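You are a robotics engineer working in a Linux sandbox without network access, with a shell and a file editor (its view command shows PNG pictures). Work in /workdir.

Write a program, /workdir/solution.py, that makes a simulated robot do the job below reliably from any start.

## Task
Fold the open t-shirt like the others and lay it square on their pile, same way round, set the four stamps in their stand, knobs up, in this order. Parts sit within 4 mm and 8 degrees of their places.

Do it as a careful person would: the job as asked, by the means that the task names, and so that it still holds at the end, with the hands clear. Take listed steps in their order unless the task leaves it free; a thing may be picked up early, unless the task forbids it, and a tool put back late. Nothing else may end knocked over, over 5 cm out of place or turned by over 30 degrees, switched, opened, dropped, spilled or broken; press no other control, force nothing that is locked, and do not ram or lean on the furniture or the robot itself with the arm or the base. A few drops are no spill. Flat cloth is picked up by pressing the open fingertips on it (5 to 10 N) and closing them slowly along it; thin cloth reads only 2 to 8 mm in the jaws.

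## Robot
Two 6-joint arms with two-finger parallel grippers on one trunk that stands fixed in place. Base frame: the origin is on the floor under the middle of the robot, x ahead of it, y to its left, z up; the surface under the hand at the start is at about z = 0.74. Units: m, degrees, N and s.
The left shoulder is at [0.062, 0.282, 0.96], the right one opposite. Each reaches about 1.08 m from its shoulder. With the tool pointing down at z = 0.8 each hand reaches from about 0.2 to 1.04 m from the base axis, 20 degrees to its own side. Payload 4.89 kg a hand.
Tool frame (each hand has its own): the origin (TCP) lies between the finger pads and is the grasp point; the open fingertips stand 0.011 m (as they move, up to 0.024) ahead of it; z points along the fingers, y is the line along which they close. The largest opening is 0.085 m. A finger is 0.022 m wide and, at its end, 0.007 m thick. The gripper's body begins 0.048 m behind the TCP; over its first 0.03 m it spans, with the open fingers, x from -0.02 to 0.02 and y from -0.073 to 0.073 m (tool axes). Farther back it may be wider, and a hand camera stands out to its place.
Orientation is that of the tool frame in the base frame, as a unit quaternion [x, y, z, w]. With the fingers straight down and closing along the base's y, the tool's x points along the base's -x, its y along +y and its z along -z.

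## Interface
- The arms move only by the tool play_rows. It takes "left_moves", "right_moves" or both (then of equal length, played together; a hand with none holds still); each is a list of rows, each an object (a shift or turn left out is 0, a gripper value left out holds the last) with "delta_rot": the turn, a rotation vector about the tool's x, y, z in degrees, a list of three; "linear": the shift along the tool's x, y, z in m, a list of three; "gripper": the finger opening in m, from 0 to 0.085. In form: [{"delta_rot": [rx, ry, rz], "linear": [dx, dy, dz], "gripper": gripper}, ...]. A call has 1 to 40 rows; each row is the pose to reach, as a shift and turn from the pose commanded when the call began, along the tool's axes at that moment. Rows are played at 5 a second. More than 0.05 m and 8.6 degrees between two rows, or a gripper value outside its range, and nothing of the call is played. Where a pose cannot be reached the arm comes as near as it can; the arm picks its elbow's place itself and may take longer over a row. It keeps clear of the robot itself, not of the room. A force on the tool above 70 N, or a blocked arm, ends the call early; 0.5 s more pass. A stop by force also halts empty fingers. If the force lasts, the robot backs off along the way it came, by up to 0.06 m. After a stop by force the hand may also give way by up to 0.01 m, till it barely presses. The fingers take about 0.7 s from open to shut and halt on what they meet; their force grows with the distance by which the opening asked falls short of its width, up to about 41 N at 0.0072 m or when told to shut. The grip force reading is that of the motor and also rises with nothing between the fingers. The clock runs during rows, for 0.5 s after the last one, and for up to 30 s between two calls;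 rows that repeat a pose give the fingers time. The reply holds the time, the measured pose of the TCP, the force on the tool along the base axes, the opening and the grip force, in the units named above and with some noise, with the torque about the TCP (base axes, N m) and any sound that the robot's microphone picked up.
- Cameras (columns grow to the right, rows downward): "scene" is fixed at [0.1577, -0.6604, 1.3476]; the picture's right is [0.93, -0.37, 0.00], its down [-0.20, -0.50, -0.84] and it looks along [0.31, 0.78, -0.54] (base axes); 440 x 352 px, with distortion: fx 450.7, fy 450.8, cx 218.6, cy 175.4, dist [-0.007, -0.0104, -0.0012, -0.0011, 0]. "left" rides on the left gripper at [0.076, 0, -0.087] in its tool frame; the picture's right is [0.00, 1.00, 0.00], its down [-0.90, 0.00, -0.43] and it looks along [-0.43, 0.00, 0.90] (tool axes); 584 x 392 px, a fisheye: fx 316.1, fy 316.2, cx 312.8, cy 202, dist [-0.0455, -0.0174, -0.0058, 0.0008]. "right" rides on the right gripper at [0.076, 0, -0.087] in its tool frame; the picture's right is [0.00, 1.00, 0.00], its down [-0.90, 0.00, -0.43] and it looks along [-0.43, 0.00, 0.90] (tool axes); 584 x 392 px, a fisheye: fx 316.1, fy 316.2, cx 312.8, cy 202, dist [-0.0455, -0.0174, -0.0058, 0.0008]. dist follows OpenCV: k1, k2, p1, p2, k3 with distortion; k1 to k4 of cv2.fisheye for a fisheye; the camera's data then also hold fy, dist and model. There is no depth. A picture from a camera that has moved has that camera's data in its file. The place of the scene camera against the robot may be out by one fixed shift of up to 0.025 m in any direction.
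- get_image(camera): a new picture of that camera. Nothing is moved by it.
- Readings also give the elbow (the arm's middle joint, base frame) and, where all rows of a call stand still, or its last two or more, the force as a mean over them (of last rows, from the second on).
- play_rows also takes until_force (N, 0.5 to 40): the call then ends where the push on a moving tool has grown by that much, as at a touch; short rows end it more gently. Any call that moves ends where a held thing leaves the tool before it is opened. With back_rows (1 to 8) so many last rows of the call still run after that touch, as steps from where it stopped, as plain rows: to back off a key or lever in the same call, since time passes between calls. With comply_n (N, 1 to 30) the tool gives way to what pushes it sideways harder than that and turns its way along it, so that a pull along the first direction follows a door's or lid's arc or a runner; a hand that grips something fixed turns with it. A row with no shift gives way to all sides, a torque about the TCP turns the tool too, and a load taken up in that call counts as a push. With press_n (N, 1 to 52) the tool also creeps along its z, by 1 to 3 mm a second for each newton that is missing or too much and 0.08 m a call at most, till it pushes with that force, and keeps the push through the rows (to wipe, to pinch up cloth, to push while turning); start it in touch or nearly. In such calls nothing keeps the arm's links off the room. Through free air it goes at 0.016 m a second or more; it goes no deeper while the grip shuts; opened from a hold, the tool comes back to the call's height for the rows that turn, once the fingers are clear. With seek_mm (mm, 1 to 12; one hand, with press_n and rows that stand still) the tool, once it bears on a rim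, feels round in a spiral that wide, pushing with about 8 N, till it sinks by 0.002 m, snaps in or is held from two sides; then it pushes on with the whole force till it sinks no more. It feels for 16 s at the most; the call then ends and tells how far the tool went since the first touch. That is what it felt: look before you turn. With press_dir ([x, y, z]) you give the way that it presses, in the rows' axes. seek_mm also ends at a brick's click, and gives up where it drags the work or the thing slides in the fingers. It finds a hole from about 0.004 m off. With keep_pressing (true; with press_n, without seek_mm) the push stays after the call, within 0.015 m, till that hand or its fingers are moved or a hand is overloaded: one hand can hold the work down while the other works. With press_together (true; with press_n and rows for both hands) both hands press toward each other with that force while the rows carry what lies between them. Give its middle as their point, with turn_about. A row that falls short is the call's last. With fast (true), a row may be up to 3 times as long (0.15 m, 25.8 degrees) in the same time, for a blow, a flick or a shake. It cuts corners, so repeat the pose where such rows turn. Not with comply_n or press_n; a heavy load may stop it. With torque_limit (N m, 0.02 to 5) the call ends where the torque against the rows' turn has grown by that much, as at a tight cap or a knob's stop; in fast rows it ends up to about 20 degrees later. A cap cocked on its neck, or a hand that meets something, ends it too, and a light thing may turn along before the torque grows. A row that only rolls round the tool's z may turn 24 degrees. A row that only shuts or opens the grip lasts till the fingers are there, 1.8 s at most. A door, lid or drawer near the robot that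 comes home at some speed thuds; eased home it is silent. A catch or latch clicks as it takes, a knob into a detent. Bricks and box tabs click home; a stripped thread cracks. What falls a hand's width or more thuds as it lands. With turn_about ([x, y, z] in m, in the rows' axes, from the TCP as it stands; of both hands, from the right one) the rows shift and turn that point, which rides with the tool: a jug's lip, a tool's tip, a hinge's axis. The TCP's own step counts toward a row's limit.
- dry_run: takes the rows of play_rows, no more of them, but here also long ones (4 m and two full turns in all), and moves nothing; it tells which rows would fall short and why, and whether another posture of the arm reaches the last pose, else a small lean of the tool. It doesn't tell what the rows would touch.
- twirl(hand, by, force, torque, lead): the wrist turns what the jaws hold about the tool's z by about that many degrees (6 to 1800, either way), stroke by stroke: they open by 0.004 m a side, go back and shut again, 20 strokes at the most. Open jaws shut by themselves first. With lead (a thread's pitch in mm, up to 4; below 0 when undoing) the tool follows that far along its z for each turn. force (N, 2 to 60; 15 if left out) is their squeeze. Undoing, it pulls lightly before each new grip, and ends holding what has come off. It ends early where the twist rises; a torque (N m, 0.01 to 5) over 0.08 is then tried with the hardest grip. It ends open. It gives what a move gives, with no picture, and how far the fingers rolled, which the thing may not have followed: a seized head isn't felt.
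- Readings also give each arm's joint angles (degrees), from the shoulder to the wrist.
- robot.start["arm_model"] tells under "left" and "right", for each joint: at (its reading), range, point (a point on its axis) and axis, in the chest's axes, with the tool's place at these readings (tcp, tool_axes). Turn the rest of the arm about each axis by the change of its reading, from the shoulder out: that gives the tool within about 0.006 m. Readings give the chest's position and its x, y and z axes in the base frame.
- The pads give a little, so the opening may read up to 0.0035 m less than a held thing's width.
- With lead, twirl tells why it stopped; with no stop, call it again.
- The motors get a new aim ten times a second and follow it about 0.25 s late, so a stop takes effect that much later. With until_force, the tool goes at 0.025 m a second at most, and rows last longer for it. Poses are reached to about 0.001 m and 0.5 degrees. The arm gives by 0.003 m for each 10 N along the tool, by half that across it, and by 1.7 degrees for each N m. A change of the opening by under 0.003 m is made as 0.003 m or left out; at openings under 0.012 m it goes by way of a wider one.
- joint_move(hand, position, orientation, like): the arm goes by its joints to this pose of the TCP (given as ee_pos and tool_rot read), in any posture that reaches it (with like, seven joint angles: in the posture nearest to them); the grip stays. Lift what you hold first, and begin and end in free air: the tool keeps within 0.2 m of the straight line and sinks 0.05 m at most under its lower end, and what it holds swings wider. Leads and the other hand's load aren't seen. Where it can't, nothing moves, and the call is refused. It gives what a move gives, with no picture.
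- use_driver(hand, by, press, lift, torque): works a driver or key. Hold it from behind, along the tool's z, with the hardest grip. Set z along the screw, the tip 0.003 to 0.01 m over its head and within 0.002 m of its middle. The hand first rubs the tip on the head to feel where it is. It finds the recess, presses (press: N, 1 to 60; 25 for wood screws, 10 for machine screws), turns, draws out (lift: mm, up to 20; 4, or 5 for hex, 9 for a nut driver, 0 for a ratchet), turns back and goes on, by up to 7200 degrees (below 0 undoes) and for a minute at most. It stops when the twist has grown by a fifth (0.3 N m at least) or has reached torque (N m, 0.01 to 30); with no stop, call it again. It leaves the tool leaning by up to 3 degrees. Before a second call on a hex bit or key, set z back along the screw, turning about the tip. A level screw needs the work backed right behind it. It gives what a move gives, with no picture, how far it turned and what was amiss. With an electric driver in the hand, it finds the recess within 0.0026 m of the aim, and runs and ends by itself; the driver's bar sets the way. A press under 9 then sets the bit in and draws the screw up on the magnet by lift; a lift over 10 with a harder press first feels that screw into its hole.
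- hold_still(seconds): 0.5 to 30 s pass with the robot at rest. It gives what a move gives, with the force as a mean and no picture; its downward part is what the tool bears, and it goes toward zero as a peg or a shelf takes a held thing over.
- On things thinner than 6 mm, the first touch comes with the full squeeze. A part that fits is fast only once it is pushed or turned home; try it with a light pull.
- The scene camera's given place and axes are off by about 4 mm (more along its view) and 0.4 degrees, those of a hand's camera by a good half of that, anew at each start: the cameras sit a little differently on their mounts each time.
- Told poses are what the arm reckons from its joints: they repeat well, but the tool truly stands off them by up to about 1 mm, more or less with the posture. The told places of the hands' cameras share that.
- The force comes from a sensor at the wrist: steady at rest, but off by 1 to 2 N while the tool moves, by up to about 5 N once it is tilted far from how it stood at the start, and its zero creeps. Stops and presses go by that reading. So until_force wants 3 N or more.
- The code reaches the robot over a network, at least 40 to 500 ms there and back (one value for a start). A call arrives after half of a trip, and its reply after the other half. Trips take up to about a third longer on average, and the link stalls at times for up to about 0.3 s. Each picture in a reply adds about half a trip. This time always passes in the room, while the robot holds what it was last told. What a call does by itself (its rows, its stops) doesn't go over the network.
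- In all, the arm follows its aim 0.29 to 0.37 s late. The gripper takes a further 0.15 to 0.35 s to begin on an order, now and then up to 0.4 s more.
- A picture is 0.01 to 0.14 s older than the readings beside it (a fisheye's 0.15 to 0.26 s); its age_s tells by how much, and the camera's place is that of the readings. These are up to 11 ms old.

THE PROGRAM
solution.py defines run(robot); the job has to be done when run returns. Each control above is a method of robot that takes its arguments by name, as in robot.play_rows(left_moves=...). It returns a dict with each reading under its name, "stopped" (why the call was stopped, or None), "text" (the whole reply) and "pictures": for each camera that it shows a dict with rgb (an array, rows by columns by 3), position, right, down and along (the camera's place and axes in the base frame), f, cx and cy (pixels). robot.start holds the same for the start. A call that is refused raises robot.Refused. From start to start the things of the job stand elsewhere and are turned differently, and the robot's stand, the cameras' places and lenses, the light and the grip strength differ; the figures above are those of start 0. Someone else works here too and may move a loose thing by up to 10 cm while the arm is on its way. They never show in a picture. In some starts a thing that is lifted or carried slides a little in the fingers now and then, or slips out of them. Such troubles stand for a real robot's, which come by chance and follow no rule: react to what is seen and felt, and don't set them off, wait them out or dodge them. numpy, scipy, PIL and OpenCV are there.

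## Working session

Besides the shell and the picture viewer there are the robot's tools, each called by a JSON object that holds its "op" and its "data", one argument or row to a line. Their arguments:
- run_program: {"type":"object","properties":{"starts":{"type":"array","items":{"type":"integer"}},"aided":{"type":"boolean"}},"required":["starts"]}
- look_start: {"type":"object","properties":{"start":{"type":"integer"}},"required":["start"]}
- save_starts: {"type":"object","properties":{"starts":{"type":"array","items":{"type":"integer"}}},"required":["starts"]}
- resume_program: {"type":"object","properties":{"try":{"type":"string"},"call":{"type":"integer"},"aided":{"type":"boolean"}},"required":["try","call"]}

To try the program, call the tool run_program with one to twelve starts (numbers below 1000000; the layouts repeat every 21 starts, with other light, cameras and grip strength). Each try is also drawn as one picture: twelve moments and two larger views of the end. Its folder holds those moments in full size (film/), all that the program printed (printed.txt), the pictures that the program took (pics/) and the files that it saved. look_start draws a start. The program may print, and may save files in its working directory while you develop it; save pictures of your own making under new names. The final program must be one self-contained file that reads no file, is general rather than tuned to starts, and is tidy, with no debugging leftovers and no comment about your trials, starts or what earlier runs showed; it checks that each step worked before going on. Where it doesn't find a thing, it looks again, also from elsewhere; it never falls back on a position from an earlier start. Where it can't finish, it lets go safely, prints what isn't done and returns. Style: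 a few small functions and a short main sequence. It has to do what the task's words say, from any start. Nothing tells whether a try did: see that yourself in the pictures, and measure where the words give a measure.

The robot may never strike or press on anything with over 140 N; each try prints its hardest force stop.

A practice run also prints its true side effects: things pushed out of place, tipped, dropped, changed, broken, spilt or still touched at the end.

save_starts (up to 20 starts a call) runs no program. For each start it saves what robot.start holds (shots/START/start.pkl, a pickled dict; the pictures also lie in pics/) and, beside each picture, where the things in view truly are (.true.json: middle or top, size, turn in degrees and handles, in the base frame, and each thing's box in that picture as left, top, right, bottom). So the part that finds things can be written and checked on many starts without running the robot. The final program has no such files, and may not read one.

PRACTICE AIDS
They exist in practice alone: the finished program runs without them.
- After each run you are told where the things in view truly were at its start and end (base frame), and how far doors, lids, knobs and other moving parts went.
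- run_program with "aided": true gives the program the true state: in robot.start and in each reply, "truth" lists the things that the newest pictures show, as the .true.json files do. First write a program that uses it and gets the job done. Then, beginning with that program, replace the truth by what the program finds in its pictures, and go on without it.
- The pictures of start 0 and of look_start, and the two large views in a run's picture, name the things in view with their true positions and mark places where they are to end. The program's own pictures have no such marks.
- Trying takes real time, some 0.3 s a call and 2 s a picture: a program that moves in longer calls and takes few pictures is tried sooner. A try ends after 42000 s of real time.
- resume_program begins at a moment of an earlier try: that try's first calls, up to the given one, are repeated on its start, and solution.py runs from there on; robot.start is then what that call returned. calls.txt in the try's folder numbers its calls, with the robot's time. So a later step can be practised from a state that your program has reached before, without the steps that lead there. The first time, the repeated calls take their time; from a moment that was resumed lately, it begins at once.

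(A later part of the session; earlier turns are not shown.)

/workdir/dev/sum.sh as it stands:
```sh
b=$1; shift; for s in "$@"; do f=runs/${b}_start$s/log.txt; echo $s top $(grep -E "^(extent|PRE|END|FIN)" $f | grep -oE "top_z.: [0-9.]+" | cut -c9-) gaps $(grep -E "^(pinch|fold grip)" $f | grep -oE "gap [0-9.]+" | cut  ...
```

```bash
cd /workdir; cat dev/v2.py dev/dbg.py dev/tail.py dev/stages.py
```

```text
def inspect(hand, shirt, pile, tag):
    TAG[0] = tag
    look(hand, pile.origin); log(tag.upper(), things(hand, 'blue t-shirt'), things(hand, 'folded blue t-shirt'))
    side = np.sign(pile.local(shirt.origin)[1]) * unit(pile.heading + 90)
    pose = Pose(np.r_[pile.origin + .22 * side, .86], orient(azimuth(side) + 180, -35 * side), OPEN)
    if hand.reaches(pose):
        hand.travel(pose); snap(hand, 'side' + tag)


def pat(hand, pile, top, spots):
    yaw = min((pile.heading + 90, pile.heading + 270), key=lambda y: abs(wrap(y - azimuth(pile.origin - hand.base))))
    for i, uv in enumerate(spots):
        pose = in_reach(hand, pile.at(uv), top - TABLE + .055, yaw, np.zeros(2))._replace(grip=.06)
        if i == 0: hand.travel(pose)
        down = shifted(pose, -(.055 - V['ph']) * UP)
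        hand.move([pose, shifted(down, .012 * UP), down, down]); say(hand, 'pat')
        hand.move([pose])


def both_hands(hands, shirt):
    back, paths = shirt.heading + 180, []
    for hand in hands:
        v = V['bv'] * np.sign(shirt.local(hand.base)[1] - shirt.local(np.mean([h.base for h in hands], axis=0))[1])
        start, end = np.array([-.22 + V['hin'], v]), np.array([.228 - V['short'], v])
        if not pinch(hand, shirt.at(start), back, 0, V['hop'], True): raise Trouble('pinch')
        ways = [hand.aim] + [in_reach(hand, shirt.at(start + (end - start) * share), up, yaw_of(hand.aim), lean * unit(back)) for share, up, lean in V['arch']]
        paths.append([between(a, b, k / 4) for a, b in zip(ways, ways[1:]) for k in (1, 2, 3, 4)])
    reply = hands[0].robot.play_rows(**hands[0].rows(paths[0]), **hands[1].rows(paths[1]))
    for hand in hands:
        hand.read(reply); hand.aim = hand.pose; say(hand, 'both')
    for hand in hands:
        release(hand)


def corner_up(hand, shirt, side):
    TAG[0] = 'strip'
    points, depth = outline(hand, shirt, (-0.1, 0))
    inner = points[depth > .022]
    start = inner[(inner @ (-1, side * .6)).argmax()] if side < 0 else np.array([-.198, .14])
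    end, back = np.array([.228 - V['short'], .14 * side]), shirt.heading + 180
    log('corner up', start)
    if pinch(hand, shirt.at(start), back, 0, V['hop'], True):
        hand.move([in_reach(hand, shirt.at(start + (end - start) * share), up, yaw_of(hand.aim), lean * unit(back)) for share, up, lean in V['arch']], step=.03)
        release(hand)


SS = [('s', 1), ('s', -1)]
P = [('s', 1), ('h', 1), ('s', -1), ('h', -1), ('x', 0)]
MID = [(.06, .04, 15), (.22, .09, 40), (.45, .125, 55), (.7, .125, 60), (.9, .08, 60), (1, .04, 55)]
MID2 = [(.06, .045, 15), (.24, .11, 40), (.48, .145, 55), (.73, .135, 60), (.92, .08, 60), (1, .04, 55)]
HIGH = [(.08, .06, 10), (.3, .16, 35), (.54, .2, 55), (.78, .16, 60), (.93, .09, 60), (1, .04, 55)]
LOW = [(.06, .035, 15), (.22, .06, 40), (.45, .08, 55), (.7, .08, 60), (.9, .06, 60), (1, .03, 55)]
PAT = [(.065, -.06), (.065, 0), (.065, .06), (-.01, .06), (-.01, 0), (-.01, -.06)]
HANG = dict(roll=(20, 45, 70, 90), nw=2, draw=[(-.15, .165, 25), (-.085, .165, 30), (-.03, .135, 50), (.02, .1, 60), (.055, .05, 60), (.07, .012, 60)])
SEMI = dict(roll=(20, 45, 70, 90, 110), nw=2, draw=[(-.13, .1, 50), (-.06, .14, 50), (-.01, .125, 55), (.035, .08, 60), (.06, .045, 60), (.07, .012, 60)])
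DRAG = dict(roll=(20, 45, 70, 90, 110, 130), nw=2, draw=[(-.14, .07, 60), (-.04, .095, 60), (.043, .055, 60), (.068, .012, 60)])
V = dict(HANG, order=[('x', 0)] + SS, sa=True, su=.105, sv=-.015, then=None, sl=55, sz=.035, H=.085, cd=.017, cflat=1, cfa=90, cu=.02, cv=(.03, 0), cdone=(.1, .1), cva=.035, cH=.05,
         hin=.022, hop=.03, short=.055, skew=0, arch=MID, fast=False, tilt=40, gop=.08, adv=.045, gu=.005, low=1, carry=60, w=.175, step=.03,
         pat=PAT, pre=None, ph=.005)
PV = dict(order=P, su=.082, sv=0, then=(.095, -.015), sz=.03, H=.075, arch=MID2, gop=.07, adv=.04)
V.update({3: dict(), 9: dict(SEMI, arch=HIGH), 14: dict(SEMI, arch=MID2, sv=-.025), 8: dict(arch=LOW, su=.095),
          0: dict(order=[('X', 0)] + SS, bv=.11, arch=MID2), 11: dict(SEMI, order=[('X', 0)] + SS, bv=.145, arch=MID2, sv=-.025),
          17: dict(order=[('c', 1), ('c', -1)] + SS), 2: dict(DRAG, arch=MID2, short=.08),
          1: dict(PV, cv=(.03, -.05), **SEMI), 5: dict(PV, cv=(.03, -.05), gu=.02, short=.065, adv=.05, gop=.085),
          6: dict(PV, cv=(.02, .01), skew=.02, step=.048, **SEMI), 18: dict(PV, then=(.1, -.015), sl=65, cv=(.02, -.02), step=.048)}[START])
def run(robot):
    hands = [Hand(robot, 'left'), Hand(robot, 'right')]
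    fold_shirt(hands)


import os, builtins, pickle
np.set_printoptions(precision=4, suppress=True, linewidth=160)
START = int(os.getcwd().split('start')[-1]) if 'start' in os.getcwd() else -1
def log(*a):
    with open('log.txt', 'a') as f: builtins.print(*a, file=f)
_n = [0]; TAG = ['look']; H = []
def snap(hand, name):
    r = hand.robot.get_image(camera=hand.side); c = r['pictures'][hand.side]; _n[0] += 1; hand.truth = r.get('truth')
    pickle.dump((c, hand.truth), open(f'snap{_n[0]:02d}_{name}.pkl', 'wb')); return c
def say(hand, tag):
    L = hand.reply; h = hand.side
    log(tag, 't', L['t'], 'p', L[h + '_ee_pos'], 'F', L[h + '_ft_force'], 'gap', L[h + '_finger_gap'], 'gf', L[h + '_grip_force'], L['stopped'])
def things(hand, name):
    return [{k: v for k, v in t.items() if k in ("centre","yaw","tilt","corners","top_z","neck","own_corners")} for t in hand.truth or [] if t["name"] == name]

W = []
def place_watcher(hands, hand, shirt):
    other = [h for h in hands if h is not hand][0]; d = np.sign(other.base[1]); t = shirt.at((0.12, 0))
    pose = Pose(np.r_[min(t[0] + .08, .8), t[1] + .42 * d, .95], orient(-90 * d, 52 * unit(-90 * d + 12 * -d)), OPEN)
    if other.reaches(pose): other.travel(pose); W[:] = [other]
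def watch(name):
    if W: snap(W[0], 'w' + name)


_run = run
def run(robot):
    import traceback
    try: _run(robot)
    except Exception: log(traceback.format_exc()); builtins.print('EXC')
# stages.py batch starts... : ortho views of strip (2 looks), packet, hang, end (true pile drawn), side
import sys,glob,cv2,numpy as np,pickle
sys.path.insert(0,'/workdir/dev'); from cam import *
def view(c,o,head,hu,hv,z,res):
    a=np.radians(head); U=np.array([np.cos(a),np.sin(a)]); Vv=np.array([-U[1],U[0]])
    us=np.arange(-hu,hu,res); vs=np.arange(hv,-hv,-res)
    P=o+us[None,:,None]*U+vs[:,None,None]*Vv; P=np.dstack([P,np.full(P.shape[:2],z)])
    r=P-c['position']; x,y,d=(r@np.array(c[k]) for k in('right','down','along')); off=np.hypot(x,y)+1e-9; an=np.arctan2(off,d)
    s=an*np.polyval([*c['dist'][::-1],1],an**2)/off
    return cv2.remap(c['rgb'],(c['cx']+c['f']*x*s).astype('f4'),(c['cy']+c['fy']*y*s).astype('f4'),cv2.INTER_LINEAR)
def L(f): return pickle.load(open(f,'rb'))
def gam(im): return (255*(im/255.)**.8).astype(np.uint8)
import re
rows=[]; res=.0012; Hh=int(np.ceil(.3/res))
def fit(im,w=None):
    s=Hh/im.shape[0]; im=cv2.resize(im,(w or int(im.shape[1]*s),Hh),interpolation=cv2.INTER_AREA); return im
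def grid(im,hu,vs=(),us=()):
    for v in vs: y=int((.15-v)/res); im[y,::4]=(255,255,0)
    for u in us: x=int((hu+u)/res); im[::4,x]=(255,255,0)
    return im
for s in sys.argv[2:]:
    d=f'/workdir/runs/{sys.argv[1]}_start{s}'; lg=open(d+'/log.txt').read()
    m=re.search(r'^SHIRT \[\s*(\S+)\s+(\S+)\s*\] (\S+)',lg,re.M) or re.search(r'sighting the open t-shirt \[.*?\] \S+ \[\s*(\S+)\s+(\S+)\s*\] (\S+)',lg)
    o=np.array([float(m[1]),float(m[2].strip(']'))]); head=float(m[3]); a=np.radians(head); U=np.array([np.cos(a),np.sin(a)])
    F=lambda t:sorted(glob.glob(f'{d}/snap*_{t}.pkl'))
    blank=lambda w:np.zeros((Hh,w,3),np.uint8); r=[]
    st=F('strip')
    if len(st)>1:
        A,B=(view(L(f)[0],o,head,.26,.15,.748,res) for f in st[:2]); k=A.shape[1]//2; A[:,:k]=B[:,:k]; r.append(fit(grid(gam(A),.26,(-.0945,.0945),(-.22,0)),433))
    else: r.append(blank(433))
    def wv(t):
        f=F('w'+t); return fit(gam(L(f[0])[0]['rgb'][::-1,::-1][110:370,140:420]),270) if f else blank(270)
    if F('wapex'): r.append(wv('apex'))
    pk=F('packet'); r.append(fit(grid(gam(view(L(pk[0])[0],o+.1*U,head,.17,.15,.755,res)),.17,(-.0945,.0945),(-.1,)),283) if pk else blank(283))
    if F('wapex'): r+=[wv('roll'),wv('up')]
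    else: h=F('hang'); r.append(fit(gam(L(h[-1])[0]['rgb']),372) if h else blank(372))
    e=F('end')
    if e:
        c,tr=L(e[-1]); p=[t for t in tr or [] if t['name']=='folded blue t-shirt']
        if p: p=max(p,key=lambda t:t['centre'][2]); po,ph=np.array(p['centre'][:2]),p['yaw']+90
        else: m=re.search(r'^pile \[\s*(\S+)\s+(\S+)\s*\] (\S+)',lg,re.M); po,ph=np.array([float(m[1]),float(m[2])]),float(m[3])
        if np.cos(np.radians(ph-head))<0: ph+=180
        r.append(fit(grid(gam(view(c,po,ph,.17,.15,.797,res)),.17,(-.0945,.0945),(-.1145,.1145)),283))
    else: r.append(blank(283))
    sd=F('side') or F('sideend'); r.append(fit(gam(L(sd[-1])[0]['rgb'][::-1,::-1][40:300,130:430]),210) if sd else blank(210))
    im=np.hstack(r); cv2.putText(im,s,(4,18),0,.6,(255,0,0),2); rows.append(im)
Wd=max(r.shape[1] for r in rows); rows=[cv2.copyMakeBorder(r,0,0,0,Wd-r.shape[1],0) for r in rows]
cv2.imwrite('/workdir/out/m.png',np.vstack(rows)[...,::-1])
```

{"op": "run_program", "data": {
  "starts": [3,9,14,17,0,11,8,1,5,2,6,18],
  "aided": true
}}

```text
start 3: the program ran to its end; ended at 173 s after 136 calls; force stops 0; side effects: none; picture: runs/023_start3/film.png
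truly, at the start (base frame, m): blue t-shirt middle [0.744, 0.25, 0.742], its own corners (two of the hem, then the upper outer ends) [[0.966, 0.428, 0.742], [0.984, 0.096, 0.742], [0.642, -0.008, 0.743], [0.616, 0.496, 0.743]], the middle of its top edge [0.541, 0.239, 0.742], 100% lying open; round stamp middle [0.789, 0.005, 0.763], turned -69.0 degrees; round stamp middle [0.901, -0.16, 0.763], turned -62.0 degrees; round stamp middle [0.863, 0.042, 0.763], turned -89.0 degrees; round stamp middle [0.83, -0.077, 0.763], turned 30.0 degrees; stamp stand middle [0.685, -0.15, 0.749], turned 90.0 degrees; napkin middle [0.37, 0.26, 0.741], its own corners [[0.206, 0.127, 0.741], [0.502, 0.097, 0.742], [0.528, 0.392, 0.741], [0.242, 0.422, 0.741]], 99% lying open; hexagonal resist block middle [0.5, 0.545, 0.758], turned -73.0 degrees; blue indigo pot middle [0.425, 0.545, 0.766], turned -90.0 degrees; kit case middle [0.395, -0.11, 0.757], turned -90.0 degrees; triangular resist block middle [0.356, 0.547, 0.758], turned -73.0 degrees
truly, at the end (base frame, m): blue t-shirt middle [0.792, 0.695, 0.796], its own corners (two of the hem, then the upper outer ends) [[0.836, 0.664, 0.792], [0.815, 0.726, 0.79], [0.766, 0.678, 0.788], [0.739, 0.751, 0.784]], the middle of its top edge [0.7, 0.641, 0.794], 24% lying open; round stamp middle [0.789, 0.005, 0.763], turned -69.0 degrees; round stamp middle [0.901, -0.16, 0.763], turned -62.0 degrees; round stamp middle [0.863, 0.042, 0.763], turned -89.0 degrees; round stamp middle [0.83, -0.077, 0.763], turned 30.0 degrees; stamp stand middle [0.685, -0.15, 0.749], turned 90.0 degrees; folded blue t-shirt middle [0.791, 0.684, 0.771], turned 107.0 degrees; folded blue t-shirt middle [0.793, 0.676, 0.75], turned 104.0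 degrees; kit case middle [0.395, -0.11, 0.757], turned -90.0 degrees; hexagonal resist block middle [0.5, 0.545, 0.758], turned -73.0 degrees; square resist block middle [0.462, 0.625, 0.758], turned -73.0 degrees; blue indigo pot middle [0.425, 0.545, 0.766], turned -90.0 degrees

start 9: the program ran to its end; ended at 159 s after 132 calls; force stops 0; side effects: none; picture: runs/023_start9/film.png
truly, at the start (base frame, m): blue t-shirt middle [0.744, 0.25, 0.742], its own corners (two of the hem, then the upper outer ends) [[0.966, 0.428, 0.742], [0.984, 0.096, 0.742], [0.642, -0.008, 0.743], [0.616, 0.496, 0.743]], the middle of its top edge [0.541, 0.239, 0.742], 100% lying open; round stamp middle [0.874, 0.031, 0.763], turned -140.0 degrees; round stamp middle [0.849, -0.147, 0.763], turned 6.0 degrees; round stamp middle [0.84, -0.058, 0.763], turned 106.0 degrees; round stamp middle [0.955, -0.162, 0.763], turned -105.0 degrees; kit case middle [0.395, -0.11, 0.757], turned -90.0 degrees; stamp stand middle [0.685, -0.15, 0.749], turned 90.0 degrees; hexagonal resist block middle [0.5, 0.545, 0.758], turned -73.0 degrees; blue indigo pot middle [0.425, 0.545, 0.766], turned -90.0 degrees; folded blue t-shirt middle [0.776, 0.655, 0.771], turned 98.0 degrees
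truly, at the end (base frame, m): blue t-shirt middle [0.778, 0.623, 0.786], its own corners (two of the hem, then the upper outer ends) [[0.81, 0.536, 0.771], [0.804, 0.672, 0.783], [0.77, 0.652, 0.783], [0.705, 0.502, 0.741]], the middle of its top edge [0.683, 0.633, 0.783], 30% lying open; round stamp middle [0.874, 0.031, 0.763], turned -140.0 degrees; round stamp middle [0.849, -0.147, 0.763], turned 6.0 degrees; round stamp middle [0.84, -0.058, 0.763], turned 106.0 degrees; round stamp middle [0.955, -0.162, 0.763], turned -105.0 degrees; stamp stand middle [0.685, -0.15, 0.749], turned 90.0 degrees; folded blue t-shirt middle [0.776, 0.655, 0.771], turned 98.0 degrees; folded blue t-shirt middle [0.776, 0.647, 0.75], turned 95.0 degrees; hexagonal resist block middle [0.5, 0.545, 0.758], turned -73.0 degrees; kit case middle [0.395, -0.11, 0.757], turned -90.0 degrees; square resist block middle [0.462, 0.625, 0.758], turned -73.0 degrees; blue indigo pot middle [0.425, 0.545, 0.766], turned -90.0 degrees

start 14: the program ran to its end; ended at 180 s after 129 calls; force stops 0; side effects: none; picture: runs/023_start14/film.png
truly, at the start (base frame, m): blue t-shirt middle [0.744, 0.25, 0.742], its own corners (two of the hem, then the upper outer ends) [[0.966, 0.428, 0.742], [0.984, 0.096, 0.742], [0.642, -0.008, 0.743], [0.616, 0.496, 0.743]], the middle of its top edge [0.541, 0.239, 0.742], 100% lying open; round stamp middle [0.831, 0.015, 0.763], turned 92.0 degrees; round stamp middle [0.949, -0.202, 0.763], turned -81.0 degrees; round stamp middle [0.773, -0.263, 0.763], turned 153.0 degrees; round stamp middle [0.817, -0.178, 0.763], turned -119.0 degrees; kit case middle [0.395, -0.11, 0.757], turned -90.0 degrees; napkin middle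 [0.37, 0.26, 0.741], its own corners [[0.206, 0.127, 0.741], [0.502, 0.097, 0.742], [0.528, 0.392, 0.741], [0.242, 0.422, 0.741]], 99% lying open; stamp stand middle [0.685, -0.15, 0.749], turned 90.0 degrees
truly, at the end (base frame, m): blue t-shirt middle [0.762, 0.696, 0.796], its own corners (two of the hem, then the upper outer ends) [[0.814, 0.676, 0.791], [0.78, 0.723, 0.791], [0.76, 0.65, 0.797], [0.698, 0.745, 0.786]], the middle of its top edge [0.676, 0.636, 0.784], 24% lying open; round stamp middle [0.831, 0.015, 0.763], turned 92.0 degrees; round stamp middle [0.949, -0.202, 0.763], turned -81.0 degrees; round stamp middle [0.773, -0.263, 0.763], turned 153.0 degrees; round stamp middle [0.817, -0.178, 0.763], turned -119.0 degrees; stamp stand middle [0.685, -0.15, 0.749], turned 90.0 degrees; folded blue t-shirt middle [0.759, 0.678, 0.771], turned 112.0 degrees; folded blue t-shirt middle [0.762, 0.675, 0.75], turned 110.0 degrees; kit case middle [0.395, -0.11, 0.757], turned -90.0 degrees; hexagonal resist block middle [0.5, 0.545, 0.758], turned -73.0 degrees; square resist block middle [0.462, 0.625, 0.758], turned -73.0 degrees; blue indigo pot middle [0.425, 0.545, 0.766], turned -90.0 degrees

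start 17: the program ran to its end; ended at 209 s after 160 calls; force stops 0; side effects: none; picture: runs/023_start17/film.png
truly, at the start (base frame, m): blue t-shirt middle [0.744, 0.25, 0.742], its own corners (two of the hem, then the upper outer ends) [[0.966, 0.428, 0.742], [0.984, 0.096, 0.742], [0.642, -0.008, 0.743], [0.616, 0.496, 0.743]], the middle of its top edge [0.541, 0.239, 0.742], 100% lying open; round stamp middle [0.871, -0.106, 0.763], turned 81.0 degrees; round stamp middle [0.946, -0.071, 0.763], turned -66.0 degrees; round stamp middle [0.923, -0.187, 0.763], turned -144.0 degrees; round stamp middle [0.842, -0.003, 0.763], turned 104.0 degrees; kit case middle [0.395, -0.11, 0.757], turned -90.0 degrees; stamp stand middle [0.685, -0.15, 0.749], turned 90.0 degrees; hexagonal resist block middle [0.5, 0.545, 0.758], turned -73.0 degrees; blue indigo pot middle [0.425, 0.545, 0.766], turned -90.0 degrees; napkin middle [0.37, 0.26, 0.741], its own corners [[0.206, 0.127, 0.741], [0.502, 0.097, 0.742], [0.528, 0.392, 0.741], [0.242, 0.422, 0.741]], 99% lying open; folded blue t-shirt middle [0.776, 0.65, 0.771], turned 77.0 degrees; folded blue t-shirt middle [0.778, 0.648, 0.75], turned 74.0 degrees; square resist block middle [0.462, 0.625, 0.758], turned -73.0 degrees; triangular resist block middle [0.356, 0.547, 0.758], turned -73.0 degrees
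truly, at the end (base frame, m): blue t-shirt middle [0.757, 0.616, 0.784], its own corners (two of the hem, then the upper outer ends) [[0.732, 0.539, 0.751], [0.746, 0.764, 0.774], [0.811, 0.722, 0.782], [0.622, 0.509, 0.741]], the middle of its top edge [0.68, 0.641, 0.783], 32% lying open; round stamp middle [0.871, -0.106, 0.763], turned 81.0 degrees; round stamp middle [0.946, -0.071, 0.763], turned -66.0 degrees; round stamp middle [0.923, -0.187, 0.763], turned -144.0 degrees; round stamp middle [0.842, -0.003, 0.763], turned 104.0 degrees; folded blue t-shirt middle [0.776, 0.65, 0.771], turned 77.0 degrees; folded blue t-shirt middle [0.778, 0.648, 0.75], turned 74.0 degrees; hexagonal resist block middle [0.5, 0.545, 0.758], turned -73.0 degrees; blue indigo pot middle [0.425, 0.545, 0.766], turned -90.0 degrees; square resist block middle [0.462, 0.625, 0.758], turned -73.0 degrees; red madder pot middle [0.387, 0.625, 0.766], turned -90.0 degrees; triangular resist block middle [0.356, 0.547, 0.758], turned -73.0 degrees; napkin middle [0.37, 0.26, 0.741], its own corners [[0.206, 0.127, 0.741], [0.502, 0.097, 0.742], [0.528, 0.392, 0.741], [0.242, 0.422, 0.741]], 99% lying open

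start 0: the program ran to its end; ended at 156 s after 148 calls; force stops 0; side effects: none; picture: runs/023_start0/film.png
truly, at the start (base frame, m): blue t-shirt middle [0.506, -0.25, 0.742], its own corners (two of the hem, then the upper outer ends) [[0.283, -0.428, 0.742], [0.266, -0.096, 0.742], [0.608, 0.008, 0.743], [0.634, -0.496, 0.743]], the middle of its top edge [0.709, -0.239, 0.742], 100% lying open; round stamp middle [0.33, 0.109, 0.763], turned 72.0 degrees; round stamp middle [0.319, 0.242, 0.763], turned 2.0 degrees; round stamp middle [0.407, -0.052, 0.763], turned -17.0 degrees; round stamp middle [0.457, 0.216, 0.763], turned 17.0 degrees; stamp stand middle [0.565, 0.15, 0.749], turned -90.0 degrees; kit case middle [0.855, 0.11, 0.757], turned 90.0 degrees; napkin middle [0.88, -0.26, 0.741], its own corners [[1.044, -0.128, 0.741], [0.748, -0.097, 0.742], [0.722, -0.392, 0.741], [1.008, -0.422, 0.741]], 99% lying open; hexagonal resist block middle [0.75, -0.545, 0.758], turned 107.0 degrees
truly, at the end (base frame, m): blue t-shirt middle [0.47, -0.596, 0.786], its own corners (two of the hem, then the upper outer ends) [[0.535, -0.48, 0.745], [0.519, -0.693, 0.783], [0.487, -0.616, 0.782], [0.579, -0.496, 0.741]], the middle of its top edge [0.549, -0.606, 0.787], 30% lying open; round stamp middle [0.33, 0.109, 0.763], turned 72.0 degrees; round stamp middle [0.319, 0.242, 0.763], turned 2.0 degrees; round stamp middle [0.407, -0.052, 0.763], turned -17.0 degrees; round stamp middle [0.457, 0.216, 0.763], turned 17.0 degrees; folded blue t-shirt middle [0.466, -0.622, 0.771], turned -98.0 degrees; folded blue t-shirt middle [0.464, -0.625, 0.75], turned -100.0 degrees; stamp stand middle [0.565, 0.15, 0.749], turned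 -90.0 degrees; kit case middle [0.855, 0.11, 0.757], turned 90.0 degrees; hexagonal resist block middle [0.75, -0.545, 0.758], turned 107.0 degrees; blue indigo pot middle [0.825, -0.545, 0.766], turned 90.0 degrees; square resist block middle [0.788, -0.625, 0.758], turned 107.0 degrees; napkin middle [0.88, -0.26, 0.741], its own corners [[1.044, -0.128, 0.741], [0.748, -0.097, 0.742], [0.722, -0.392, 0.741], [1.008, -0.422, 0.741]], 99% lying open; red madder pot middle [0.863, -0.625, 0.766], turned 90.0 degrees; triangular resist block middle [0.893, -0.547, 0.758], turned 107.0 degrees

start 11: the program ran to its end; ended at 194 s after 145 calls; force stops 0; side effects: none; picture: runs/023_start11/film.png
truly, at the start (base frame, m): blue t-shirt middle [0.506, -0.25, 0.742], its own corners (two of the hem, then the upper outer ends) [[0.283, -0.428, 0.742], [0.266, -0.096, 0.742], [0.608, 0.008, 0.743], [0.634, -0.496, 0.743]], the middle of its top edge [0.709, -0.239, 0.742], 100% lying open; round stamp middle [0.33, 0.267, 0.763], turned 78.0 degrees; round stamp middle [0.392, 0.081, 0.763], turned 101.0 degrees; round stamp middle [0.371, 0.16, 0.763], turned -15.0 degrees; round stamp middle [0.44, 0.239, 0.763], turned -103.0 degrees; stamp stand middle [0.565, 0.15, 0.749], turned -90.0 degrees; kit case middle [0.855, 0.11, 0.757], turned 90.0 degrees
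truly, at the end (base frame, m): blue t-shirt middle [0.525, -0.623, 0.785], its own corners (two of the hem, then the upper outer ends) [[0.66, -0.575, 0.742], [0.581, -0.726, 0.791], [0.557, -0.629, 0.783], [0.6, -0.48, 0.741]], the middle of its top edge [0.607, -0.672, 0.79], 34% lying open; round stamp middle [0.33, 0.267, 0.763], turned 78.0 degrees; round stamp middle [0.392, 0.081, 0.763], turned 101.0 degrees; round stamp middle [0.371, 0.16, 0.763], turned -15.0 degrees; round stamp middle [0.44, 0.239, 0.763], turned -103.0 degrees; hexagonal resist block middle [0.75, -0.545, 0.758], turned 107.0 degrees; folded blue t-shirt middle [0.524, -0.636, 0.771], turned -109.0 degrees; folded blue t-shirt middle [0.522, -0.631, 0.75], turned -111.0 degrees; kit case middle [0.855, 0.11, 0.757], turned 90.0 degrees; stamp stand middle [0.565, 0.15, 0.749], turned -90.0 degrees; blue indigo pot middle [0.825, -0.545, 0.766], turned 90.0 degrees; square resist block middle [0.788, -0.625, 0.758], turned 107.0 degrees; triangular resist block middle [0.893, -0.547, 0.758], turned 107.0 degrees; red madder pot middle [0.863, -0.625, 0.766], turned 90.0 degrees; napkin middle [0.88, -0.26, 0.741], its own corners [[1.044, -0.128, 0.741], [0.748, -0.097, 0.742], [0.722, -0.392, 0.741], [1.008, -0.422, 0.741]], 99% lying open; purple logwood pot middle [0.938, -0.625, 0.766], turned 90.0 degrees

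start 8: the program ran to its end; ended at 156 s after 130 calls; force stops 0; side effects: none; picture: runs/023_start8/film.png
truly, at the start (base frame, m): blue t-shirt middle [0.506, -0.25, 0.742], its own corners (two of the hem, then the upper outer ends) [[0.283, -0.428, 0.742], [0.266, -0.096, 0.742], [0.608, 0.008, 0.743], [0.634, -0.496, 0.743]], the middle of its top edge [0.709, -0.239, 0.742], 100% lying open; round stamp middle [0.372, 0.023, 0.763], turned 159.0 degrees; round stamp middle [0.34, 0.112, 0.763], turned -35.0 degrees; round stamp middle [0.453, 0.128, 0.763], turned 5.0 degrees; round stamp middle [0.429, 0.231, 0.763], turned -81.0 degrees; stamp stand middle [0.565, 0.15, 0.749], turned -90.0 degrees; napkin middle [0.88, -0.26, 0.741], its own corners [[1.044, -0.128, 0.741], [0.748, -0.097, 0.742], [0.722, -0.392, 0.741], [1.008, -0.422, 0.741]], 99% lying open; kit case middle [0.855, 0.11, 0.757], turned 90.0 degrees; hexagonal resist block middle [0.75, -0.545, 0.758], turned 107.0 degrees
truly, at the end (base frame, m): blue t-shirt middle [0.442, -0.585, 0.786], its own corners (two of the hem, then the upper outer ends) [[0.416, -0.484, 0.76], [0.406, -0.68, 0.794], [0.442, -0.594, 0.782], [0.496, -0.397, 0.745]], the middle of its top edge [0.53, -0.581, 0.783], 33% lying open; round stamp middle [0.372, 0.023, 0.763], turned 159.0 degrees; round stamp middle [0.34, 0.112, 0.763], turned -35.0 degrees; round stamp middle [0.453, 0.128, 0.763], turned 5.0 degrees; round stamp middle [0.429, 0.231, 0.763], turned -81.0 degrees; folded blue t-shirt middle [0.437, -0.61, 0.771], turned -80.0 degrees; folded blue t-shirt middle [0.437, -0.6, 0.75], turned -83.0 degrees; stamp stand middle [0.565, 0.15, 0.749], turned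 -90.0 degrees; kit case middle [0.855, 0.11, 0.757], turned 90.0 degrees; hexagonal resist block middle [0.75, -0.545, 0.758], turned 107.0 degrees

start 1: the program ran to its end; ended at 195 s after 165 calls; force stops 0; side effects: none; picture: runs/023_start1/film.png
truly, at the start (base frame, m): blue t-shirt middle [0.744, 0.2, 0.742], its own corners (two of the hem, then the upper outer ends) [[0.966, 0.378, 0.742], [0.984, 0.046, 0.742], [0.642, -0.058, 0.743], [0.616, 0.446, 0.743]], the middle of its top edge [0.541, 0.189, 0.742], 100% lying open; round stamp middle [0.914, -0.312, 0.763], turned 148.0 degrees; round stamp middle [0.873, -0.218, 0.763], turned 143.0 degrees; round stamp middle [0.855, -0.135, 0.763], turned 81.0 degrees; round stamp middle [0.78, -0.216, 0.763], turned -12.0 degrees; napkin middle [0.37, 0.21, 0.741], its own corners [[0.206, 0.077, 0.741], [0.502, 0.047, 0.742], [0.528, 0.342, 0.741], [0.242, 0.372, 0.741]], 99% lying open; stamp stand middle [0.685, -0.2, 0.749], turned 90.0 degrees; kit case middle [0.395, -0.16, 0.757], turned -90.0 degrees
truly, at the end (base frame, m): blue t-shirt middle [0.75, 0.563, 0.782], its own corners (two of the hem, then the upper outer ends) [[0.704, 0.411, 0.742], [0.831, 0.452, 0.758], [0.741, 0.582, 0.783], [0.718, 0.463, 0.75]], the middle of its top edge [0.67, 0.597, 0.783], 29% lying open; round stamp middle [0.914, -0.312, 0.763], turned 148.0 degrees; round stamp middle [0.873, -0.218, 0.763], turned 143.0 degrees; round stamp middle [0.855, -0.135, 0.763], turned 81.0 degrees; round stamp middle [0.78, -0.216, 0.763], turned -12.0 degrees; stamp stand middle [0.685, -0.2, 0.749], turned 90.0 degrees; folded blue t-shirt middle [0.746, 0.638, 0.771], turned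 108.0 degrees; folded blue t-shirt middle [0.748, 0.631, 0.75], turned 105.0 degrees; hexagonal resist block middle [0.5, 0.495, 0.758], turned -73.0 degrees; kit case middle [0.395, -0.16, 0.757], turned -90.0 degrees; square resist block middle [0.462, 0.575, 0.758], turned -73.0 degrees; blue indigo pot middle [0.425, 0.495, 0.766], turned -90.0 degrees

start 5: the program ran to its end; ended at 257 s after 190 calls; force stops 0; side effects: none; picture: runs/023_start5/film.png
truly, at the start (base frame, m): blue t-shirt middle [0.744, 0.2, 0.742], its own corners (two of the hem, then the upper outer ends) [[0.966, 0.378, 0.742], [0.984, 0.046, 0.742], [0.642, -0.058, 0.743], [0.616, 0.446, 0.743]], the middle of its top edge [0.541, 0.189, 0.742], 100% lying open; round stamp middle [0.837, -0.062, 0.763], turned 48.0 degrees; round stamp middle [0.89, -0.214, 0.763], turned 178.0 degrees; round stamp middle [0.901, -0.299, 0.763], turned -14.0 degrees; round stamp middle [0.958, -0.092, 0.763], turned -167.0 degrees; stamp stand middle [0.685, -0.2, 0.749], turned 90.0 degrees; kit case middle [0.395, -0.16, 0.757], turned -90.0 degrees; napkin middle [0.37, 0.21, 0.741], its own corners [[0.206, 0.077, 0.741], [0.502, 0.047, 0.742], [0.528, 0.342, 0.741], [0.242, 0.372, 0.741]], 99% lying open; hexagonal resist block middle [0.5, 0.495, 0.758], turned -73.0 degrees; blue indigo pot middle [0.425, 0.495, 0.766], turned -90.0 degrees
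truly, at the end (base frame, m): blue t-shirt middle [0.798, 0.619, 0.797], its own corners (two of the hem, then the upper outer ends) [[0.736, 0.689, 0.788], [0.754, 0.69, 0.785], [0.753, 0.552, 0.787], [0.797, 0.688, 0.799]], the middle of its top edge [0.686, 0.647, 0.783], 24% lying open; round stamp middle [0.837, -0.062, 0.763], turned 48.0 degrees; round stamp middle [0.89, -0.214, 0.763], turned 178.0 degrees; round stamp middle [0.901, -0.299, 0.763], turned -14.0 degrees; round stamp middle [0.958, -0.092, 0.763], turned -167.0 degrees; stamp stand middle [0.685, -0.2, 0.749], turned 90.0 degrees; folded blue t-shirt middle [0.773, 0.59, 0.771], turned 75.0 degrees; folded blue t-shirt middle [0.775, 0.587, 0.75], turned 72.0 degrees; hexagonal resist block middle [0.5, 0.495, 0.758], turned -73.0 degrees; blue indigo pot middle [0.425, 0.495, 0.766], turned -90.0 degrees; square resist block middle [0.462, 0.575, 0.758], turned -73.0 degrees; kit case middle [0.395, -0.16, 0.757], turned -90.0 degrees; red madder pot middle [0.387, 0.575, 0.766], turned -90.0 degrees; triangular resist block middle [0.356, 0.497, 0.758], turned -73.0 degrees; napkin middle [0.37, 0.21, 0.741], its own corners [[0.206, 0.077, 0.741], [0.502, 0.047, 0.742], [0.528, 0.342, 0.741], [0.242, 0.372, 0.741]], 99% lying open

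start 2: the program ran to its end; ended at 159 s after 129 calls; force stops 0; side effects: none; picture: runs/023_start2/film.png
truly, at the start (base frame, m): blue t-shirt middle [0.744, 0.15, 0.742], its own corners (two of the hem, then the upper outer ends) [[0.966, 0.328, 0.742], [0.984, -0.004, 0.742], [0.642, -0.108, 0.743], [0.616, 0.396, 0.743]], the middle of its top edge [0.541, 0.139, 0.742], 100% lying open; round stamp middle [0.922, -0.083, 0.763], turned -154.0 degrees; round stamp middle [0.78, -0.139, 0.763], turned 20.0 degrees; round stamp middle [0.857, -0.17, 0.763], turned -144.0 degrees; round stamp middle [0.873, -0.365, 0.763], turned 126.0 degrees; napkin middle [0.37, 0.16, 0.741], its own corners [[0.206, 0.027, 0.741], [0.502, -0.003, 0.742], [0.528, 0.292, 0.741], [0.242, 0.322, 0.741]], 99% lying open; kit case middle [0.395, -0.21, 0.757], turned -90.0 degrees; stamp stand middle [0.685, -0.25, 0.749], turned 90.0 degrees; hexagonal resist block middle [0.5, 0.445, 0.758], turned -73.0 degrees; blue indigo pot middle [0.425, 0.445, 0.766], turned -90.0 degrees
truly, at the end (base frame, m): blue t-shirt middle [0.744, 0.496, 0.787], its own corners (two of the hem, then the upper outer ends) [[0.742, 0.398, 0.762], [0.784, 0.513, 0.783], [0.741, 0.49, 0.783], [0.66, 0.431, 0.741]], the middle of its top edge [0.683, 0.51, 0.783], 28% lying open; round stamp middle [0.922, -0.083, 0.763], turned -154.0 degrees; round stamp middle [0.78, -0.139, 0.763], turned 20.0 degrees; round stamp middle [0.857, -0.17, 0.763], turned -144.0 degrees; round stamp middle [0.873, -0.365, 0.763], turned 126.0 degrees; stamp stand middle [0.685, -0.25, 0.749], turned 90.0 degrees; folded blue t-shirt middle [0.739, 0.531, 0.771], turned 77.0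 degrees; folded blue t-shirt middle [0.741, 0.53, 0.75], turned 75.0 degrees; hexagonal resist block middle [0.5, 0.445, 0.758], turned -73.0 degrees; blue indigo pot middle [0.425, 0.445, 0.766], turned -90.0 degrees; square resist block middle [0.462, 0.525, 0.758], turned -73.0 degrees; kit case middle [0.395, -0.21, 0.757], turned -90.0 degrees; napkin middle [0.37, 0.16, 0.741], its own corners [[0.206, 0.027, 0.741], [0.502, -0.003, 0.742], [0.528, 0.292, 0.741], [0.242, 0.322, 0.741]], 99% lying open; triangular resist block middle [0.356, 0.447, 0.758], turned -73.0 degrees; red madder pot middle [0.387, 0.525, 0.766], turned -90.0 degrees

start 6: the program ran to its end; ended at 226 s after 212 calls; force stops 0; side effects: none; picture: runs/023_start6/film.png
truly, at the start (base frame, m): blue t-shirt middle [0.744, 0.1, 0.742], its own corners (two of the hem, then the upper outer ends) [[0.966, 0.278, 0.742], [0.984, -0.054, 0.742], [0.642, -0.158, 0.743], [0.616, 0.346, 0.743]], the middle of its top edge [0.541, 0.089, 0.742], 100% lying open; round stamp middle [0.941, -0.304, 0.763], turned -176.0 degrees; round stamp middle [0.824, -0.414, 0.763], turned 106.0 degrees; round stamp middle [0.765, -0.201, 0.763], turned 160.0 degrees; round stamp middle [0.82, -0.318, 0.763], turned -175.0 degrees; stamp stand middle [0.685, -0.3, 0.749], turned 90.0 degrees; kit case middle [0.395, -0.26, 0.757], turned -90.0 degrees; hexagonal resist block middle [0.5, 0.395, 0.758], turned -73.0 degrees; napkin middle [0.37, 0.11, 0.741], its own corners [[0.206, -0.023, 0.741], [0.502, -0.053, 0.742], [0.528, 0.242, 0.741], [0.242, 0.272, 0.741]], 99% lying open; blue indigo pot middle [0.425, 0.395, 0.766], turned -90.0 degrees; square resist block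 middle [0.462, 0.475, 0.758], turned -73.0 degrees
truly, at the end (base frame, m): blue t-shirt middle [0.818, 0.505, 0.796], its own corners (two of the hem, then the upper outer ends) [[0.764, 0.418, 0.783], [0.861, 0.64, 0.809], [0.812, 0.42, 0.809], [0.764, 0.553, 0.795]], the middle of its top edge [0.723, 0.455, 0.783], 27% lying open; round stamp middle [0.941, -0.304, 0.763], turned -176.0 degrees; round stamp middle [0.824, -0.414, 0.763], turned 106.0 degrees; round stamp middle [0.765, -0.201, 0.763], turned 160.0 degrees; round stamp middle [0.82, -0.318, 0.763], turned -175.0 degrees; stamp stand middle [0.685, -0.3, 0.749], turned 90.0 degrees; folded blue t-shirt middle [0.801, 0.499, 0.771], turned 117.0 degrees; folded blue t-shirt middle [0.805, 0.501, 0.75], turned 115.0 degrees; kit case middle [0.395, -0.26, 0.757], turned -90.0 degrees

start 18: the program ran to its end; ended at 217 s after 234 calls; force stops 0; side effects: none; picture: runs/023_start18/film.png
truly, at the start (base frame, m): blue t-shirt middle [0.806, -0.25, 0.742], its own corners (two of the hem, then the upper outer ends) [[0.583, -0.428, 0.742], [0.566, -0.096, 0.742], [0.908, 0.008, 0.743], [0.934, -0.496, 0.743]], the middle of its top edge [1.009, -0.239, 0.742], 100% lying open; round stamp middle [0.771, 0.147, 0.763], turned -76.0 degrees; round stamp middle [0.657, 0.232, 0.763], turned -23.0 degrees; round stamp middle [0.722, 0.048, 0.763], turned -4.0 degrees; round stamp middle [0.6, 0.093, 0.763], turned -89.0 degrees
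truly, at the end (base frame, m): blue t-shirt middle [0.817, -0.621, 0.784], its own corners (two of the hem, then the upper outer ends) [[0.893, -0.498, 0.747], [0.909, -0.672, 0.789], [0.826, -0.582, 0.788], [0.788, -0.47, 0.741]], the middle of its top edge [0.924, -0.601, 0.783], 35% lying open; round stamp middle [0.771, 0.147, 0.763], turned -76.0 degrees; round stamp middle [0.657, 0.232, 0.763], turned -23.0 degrees; round stamp middle [0.722, 0.048, 0.763], turned -4.0 degrees; round stamp middle [0.6, 0.093, 0.763], turned -89.0 degrees; stamp stand middle [0.865, 0.15, 0.749], turned -90.0 degrees; folded blue t-shirt middle [0.834, -0.637, 0.771], turned -66.0 degrees; folded blue t-shirt middle [0.831, -0.636, 0.75], turned -68.0 degrees; hexagonal resist block middle [1.05, -0.545, 0.758], turned 107.0 degrees; kit case middle [1.155, 0.11, 0.757], turned 90.0 degrees; square resist block middle [1.088, -0.625, 0.758], turned 107.0 degrees; blue indigo pot middle [1.125, -0.545, 0.766], turned 90.0 degrees
```

```bash
cd /workdir; python3 dev/stages.py 023 3 9 14 17 0 11; cp out/m.png out/m1.png; python3 dev/stages.py 023 8 1 5 2 6 18; bash dev/sum.sh 023 3 9 14 17 0 11 8 1 5 2 6 18 2>&1 | cut -c1-220 | head -80
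```

```text
3 top 0.748 0.795 0.83 0.821 gaps 0036 0036 0036 0101 bad 0
9 top 0.748 0.799 0.827 0.817 gaps 0036 004 0036 0076 bad 0
14 top 0.748 0.793 0.824 0.818 gaps 0041 0041 0041 0097 bad 0
17 top 0.796 0.833 0.817 gaps 0028 0039 0028 0037 0071 bad 0
0 top 0.797 0.83 0.82 gaps 0032 0024 0035 0035 008 bad 0
11 top 0.78 0.827 0.814 gaps 0037 0027 0041 0044 0095 bad 0
8 top 0.748 0.793 0.827 0.818 gaps 004 004 0036 0104 bad 0
1 top 0.781 0.808 0.841 0.839 gaps 0035 0035 0019 0035 0051 bad 0
5 top 0.776 0.799 0.866 0.82 gaps 0036 0055 0036 0025 0047 0108 bad 0
2 top 0.748 0.806 0.826 0.82 gaps 004 0036 0036 0059 bad 0
6 top 0.772 0.793 0.845 0.821 gaps 0037 0056 0037 0 0031 004 0084 bad 0
18 top 0.781 0.8 0.823 0.815 gaps 0034 0049 0034 0053 0034 0072 bad 0
```

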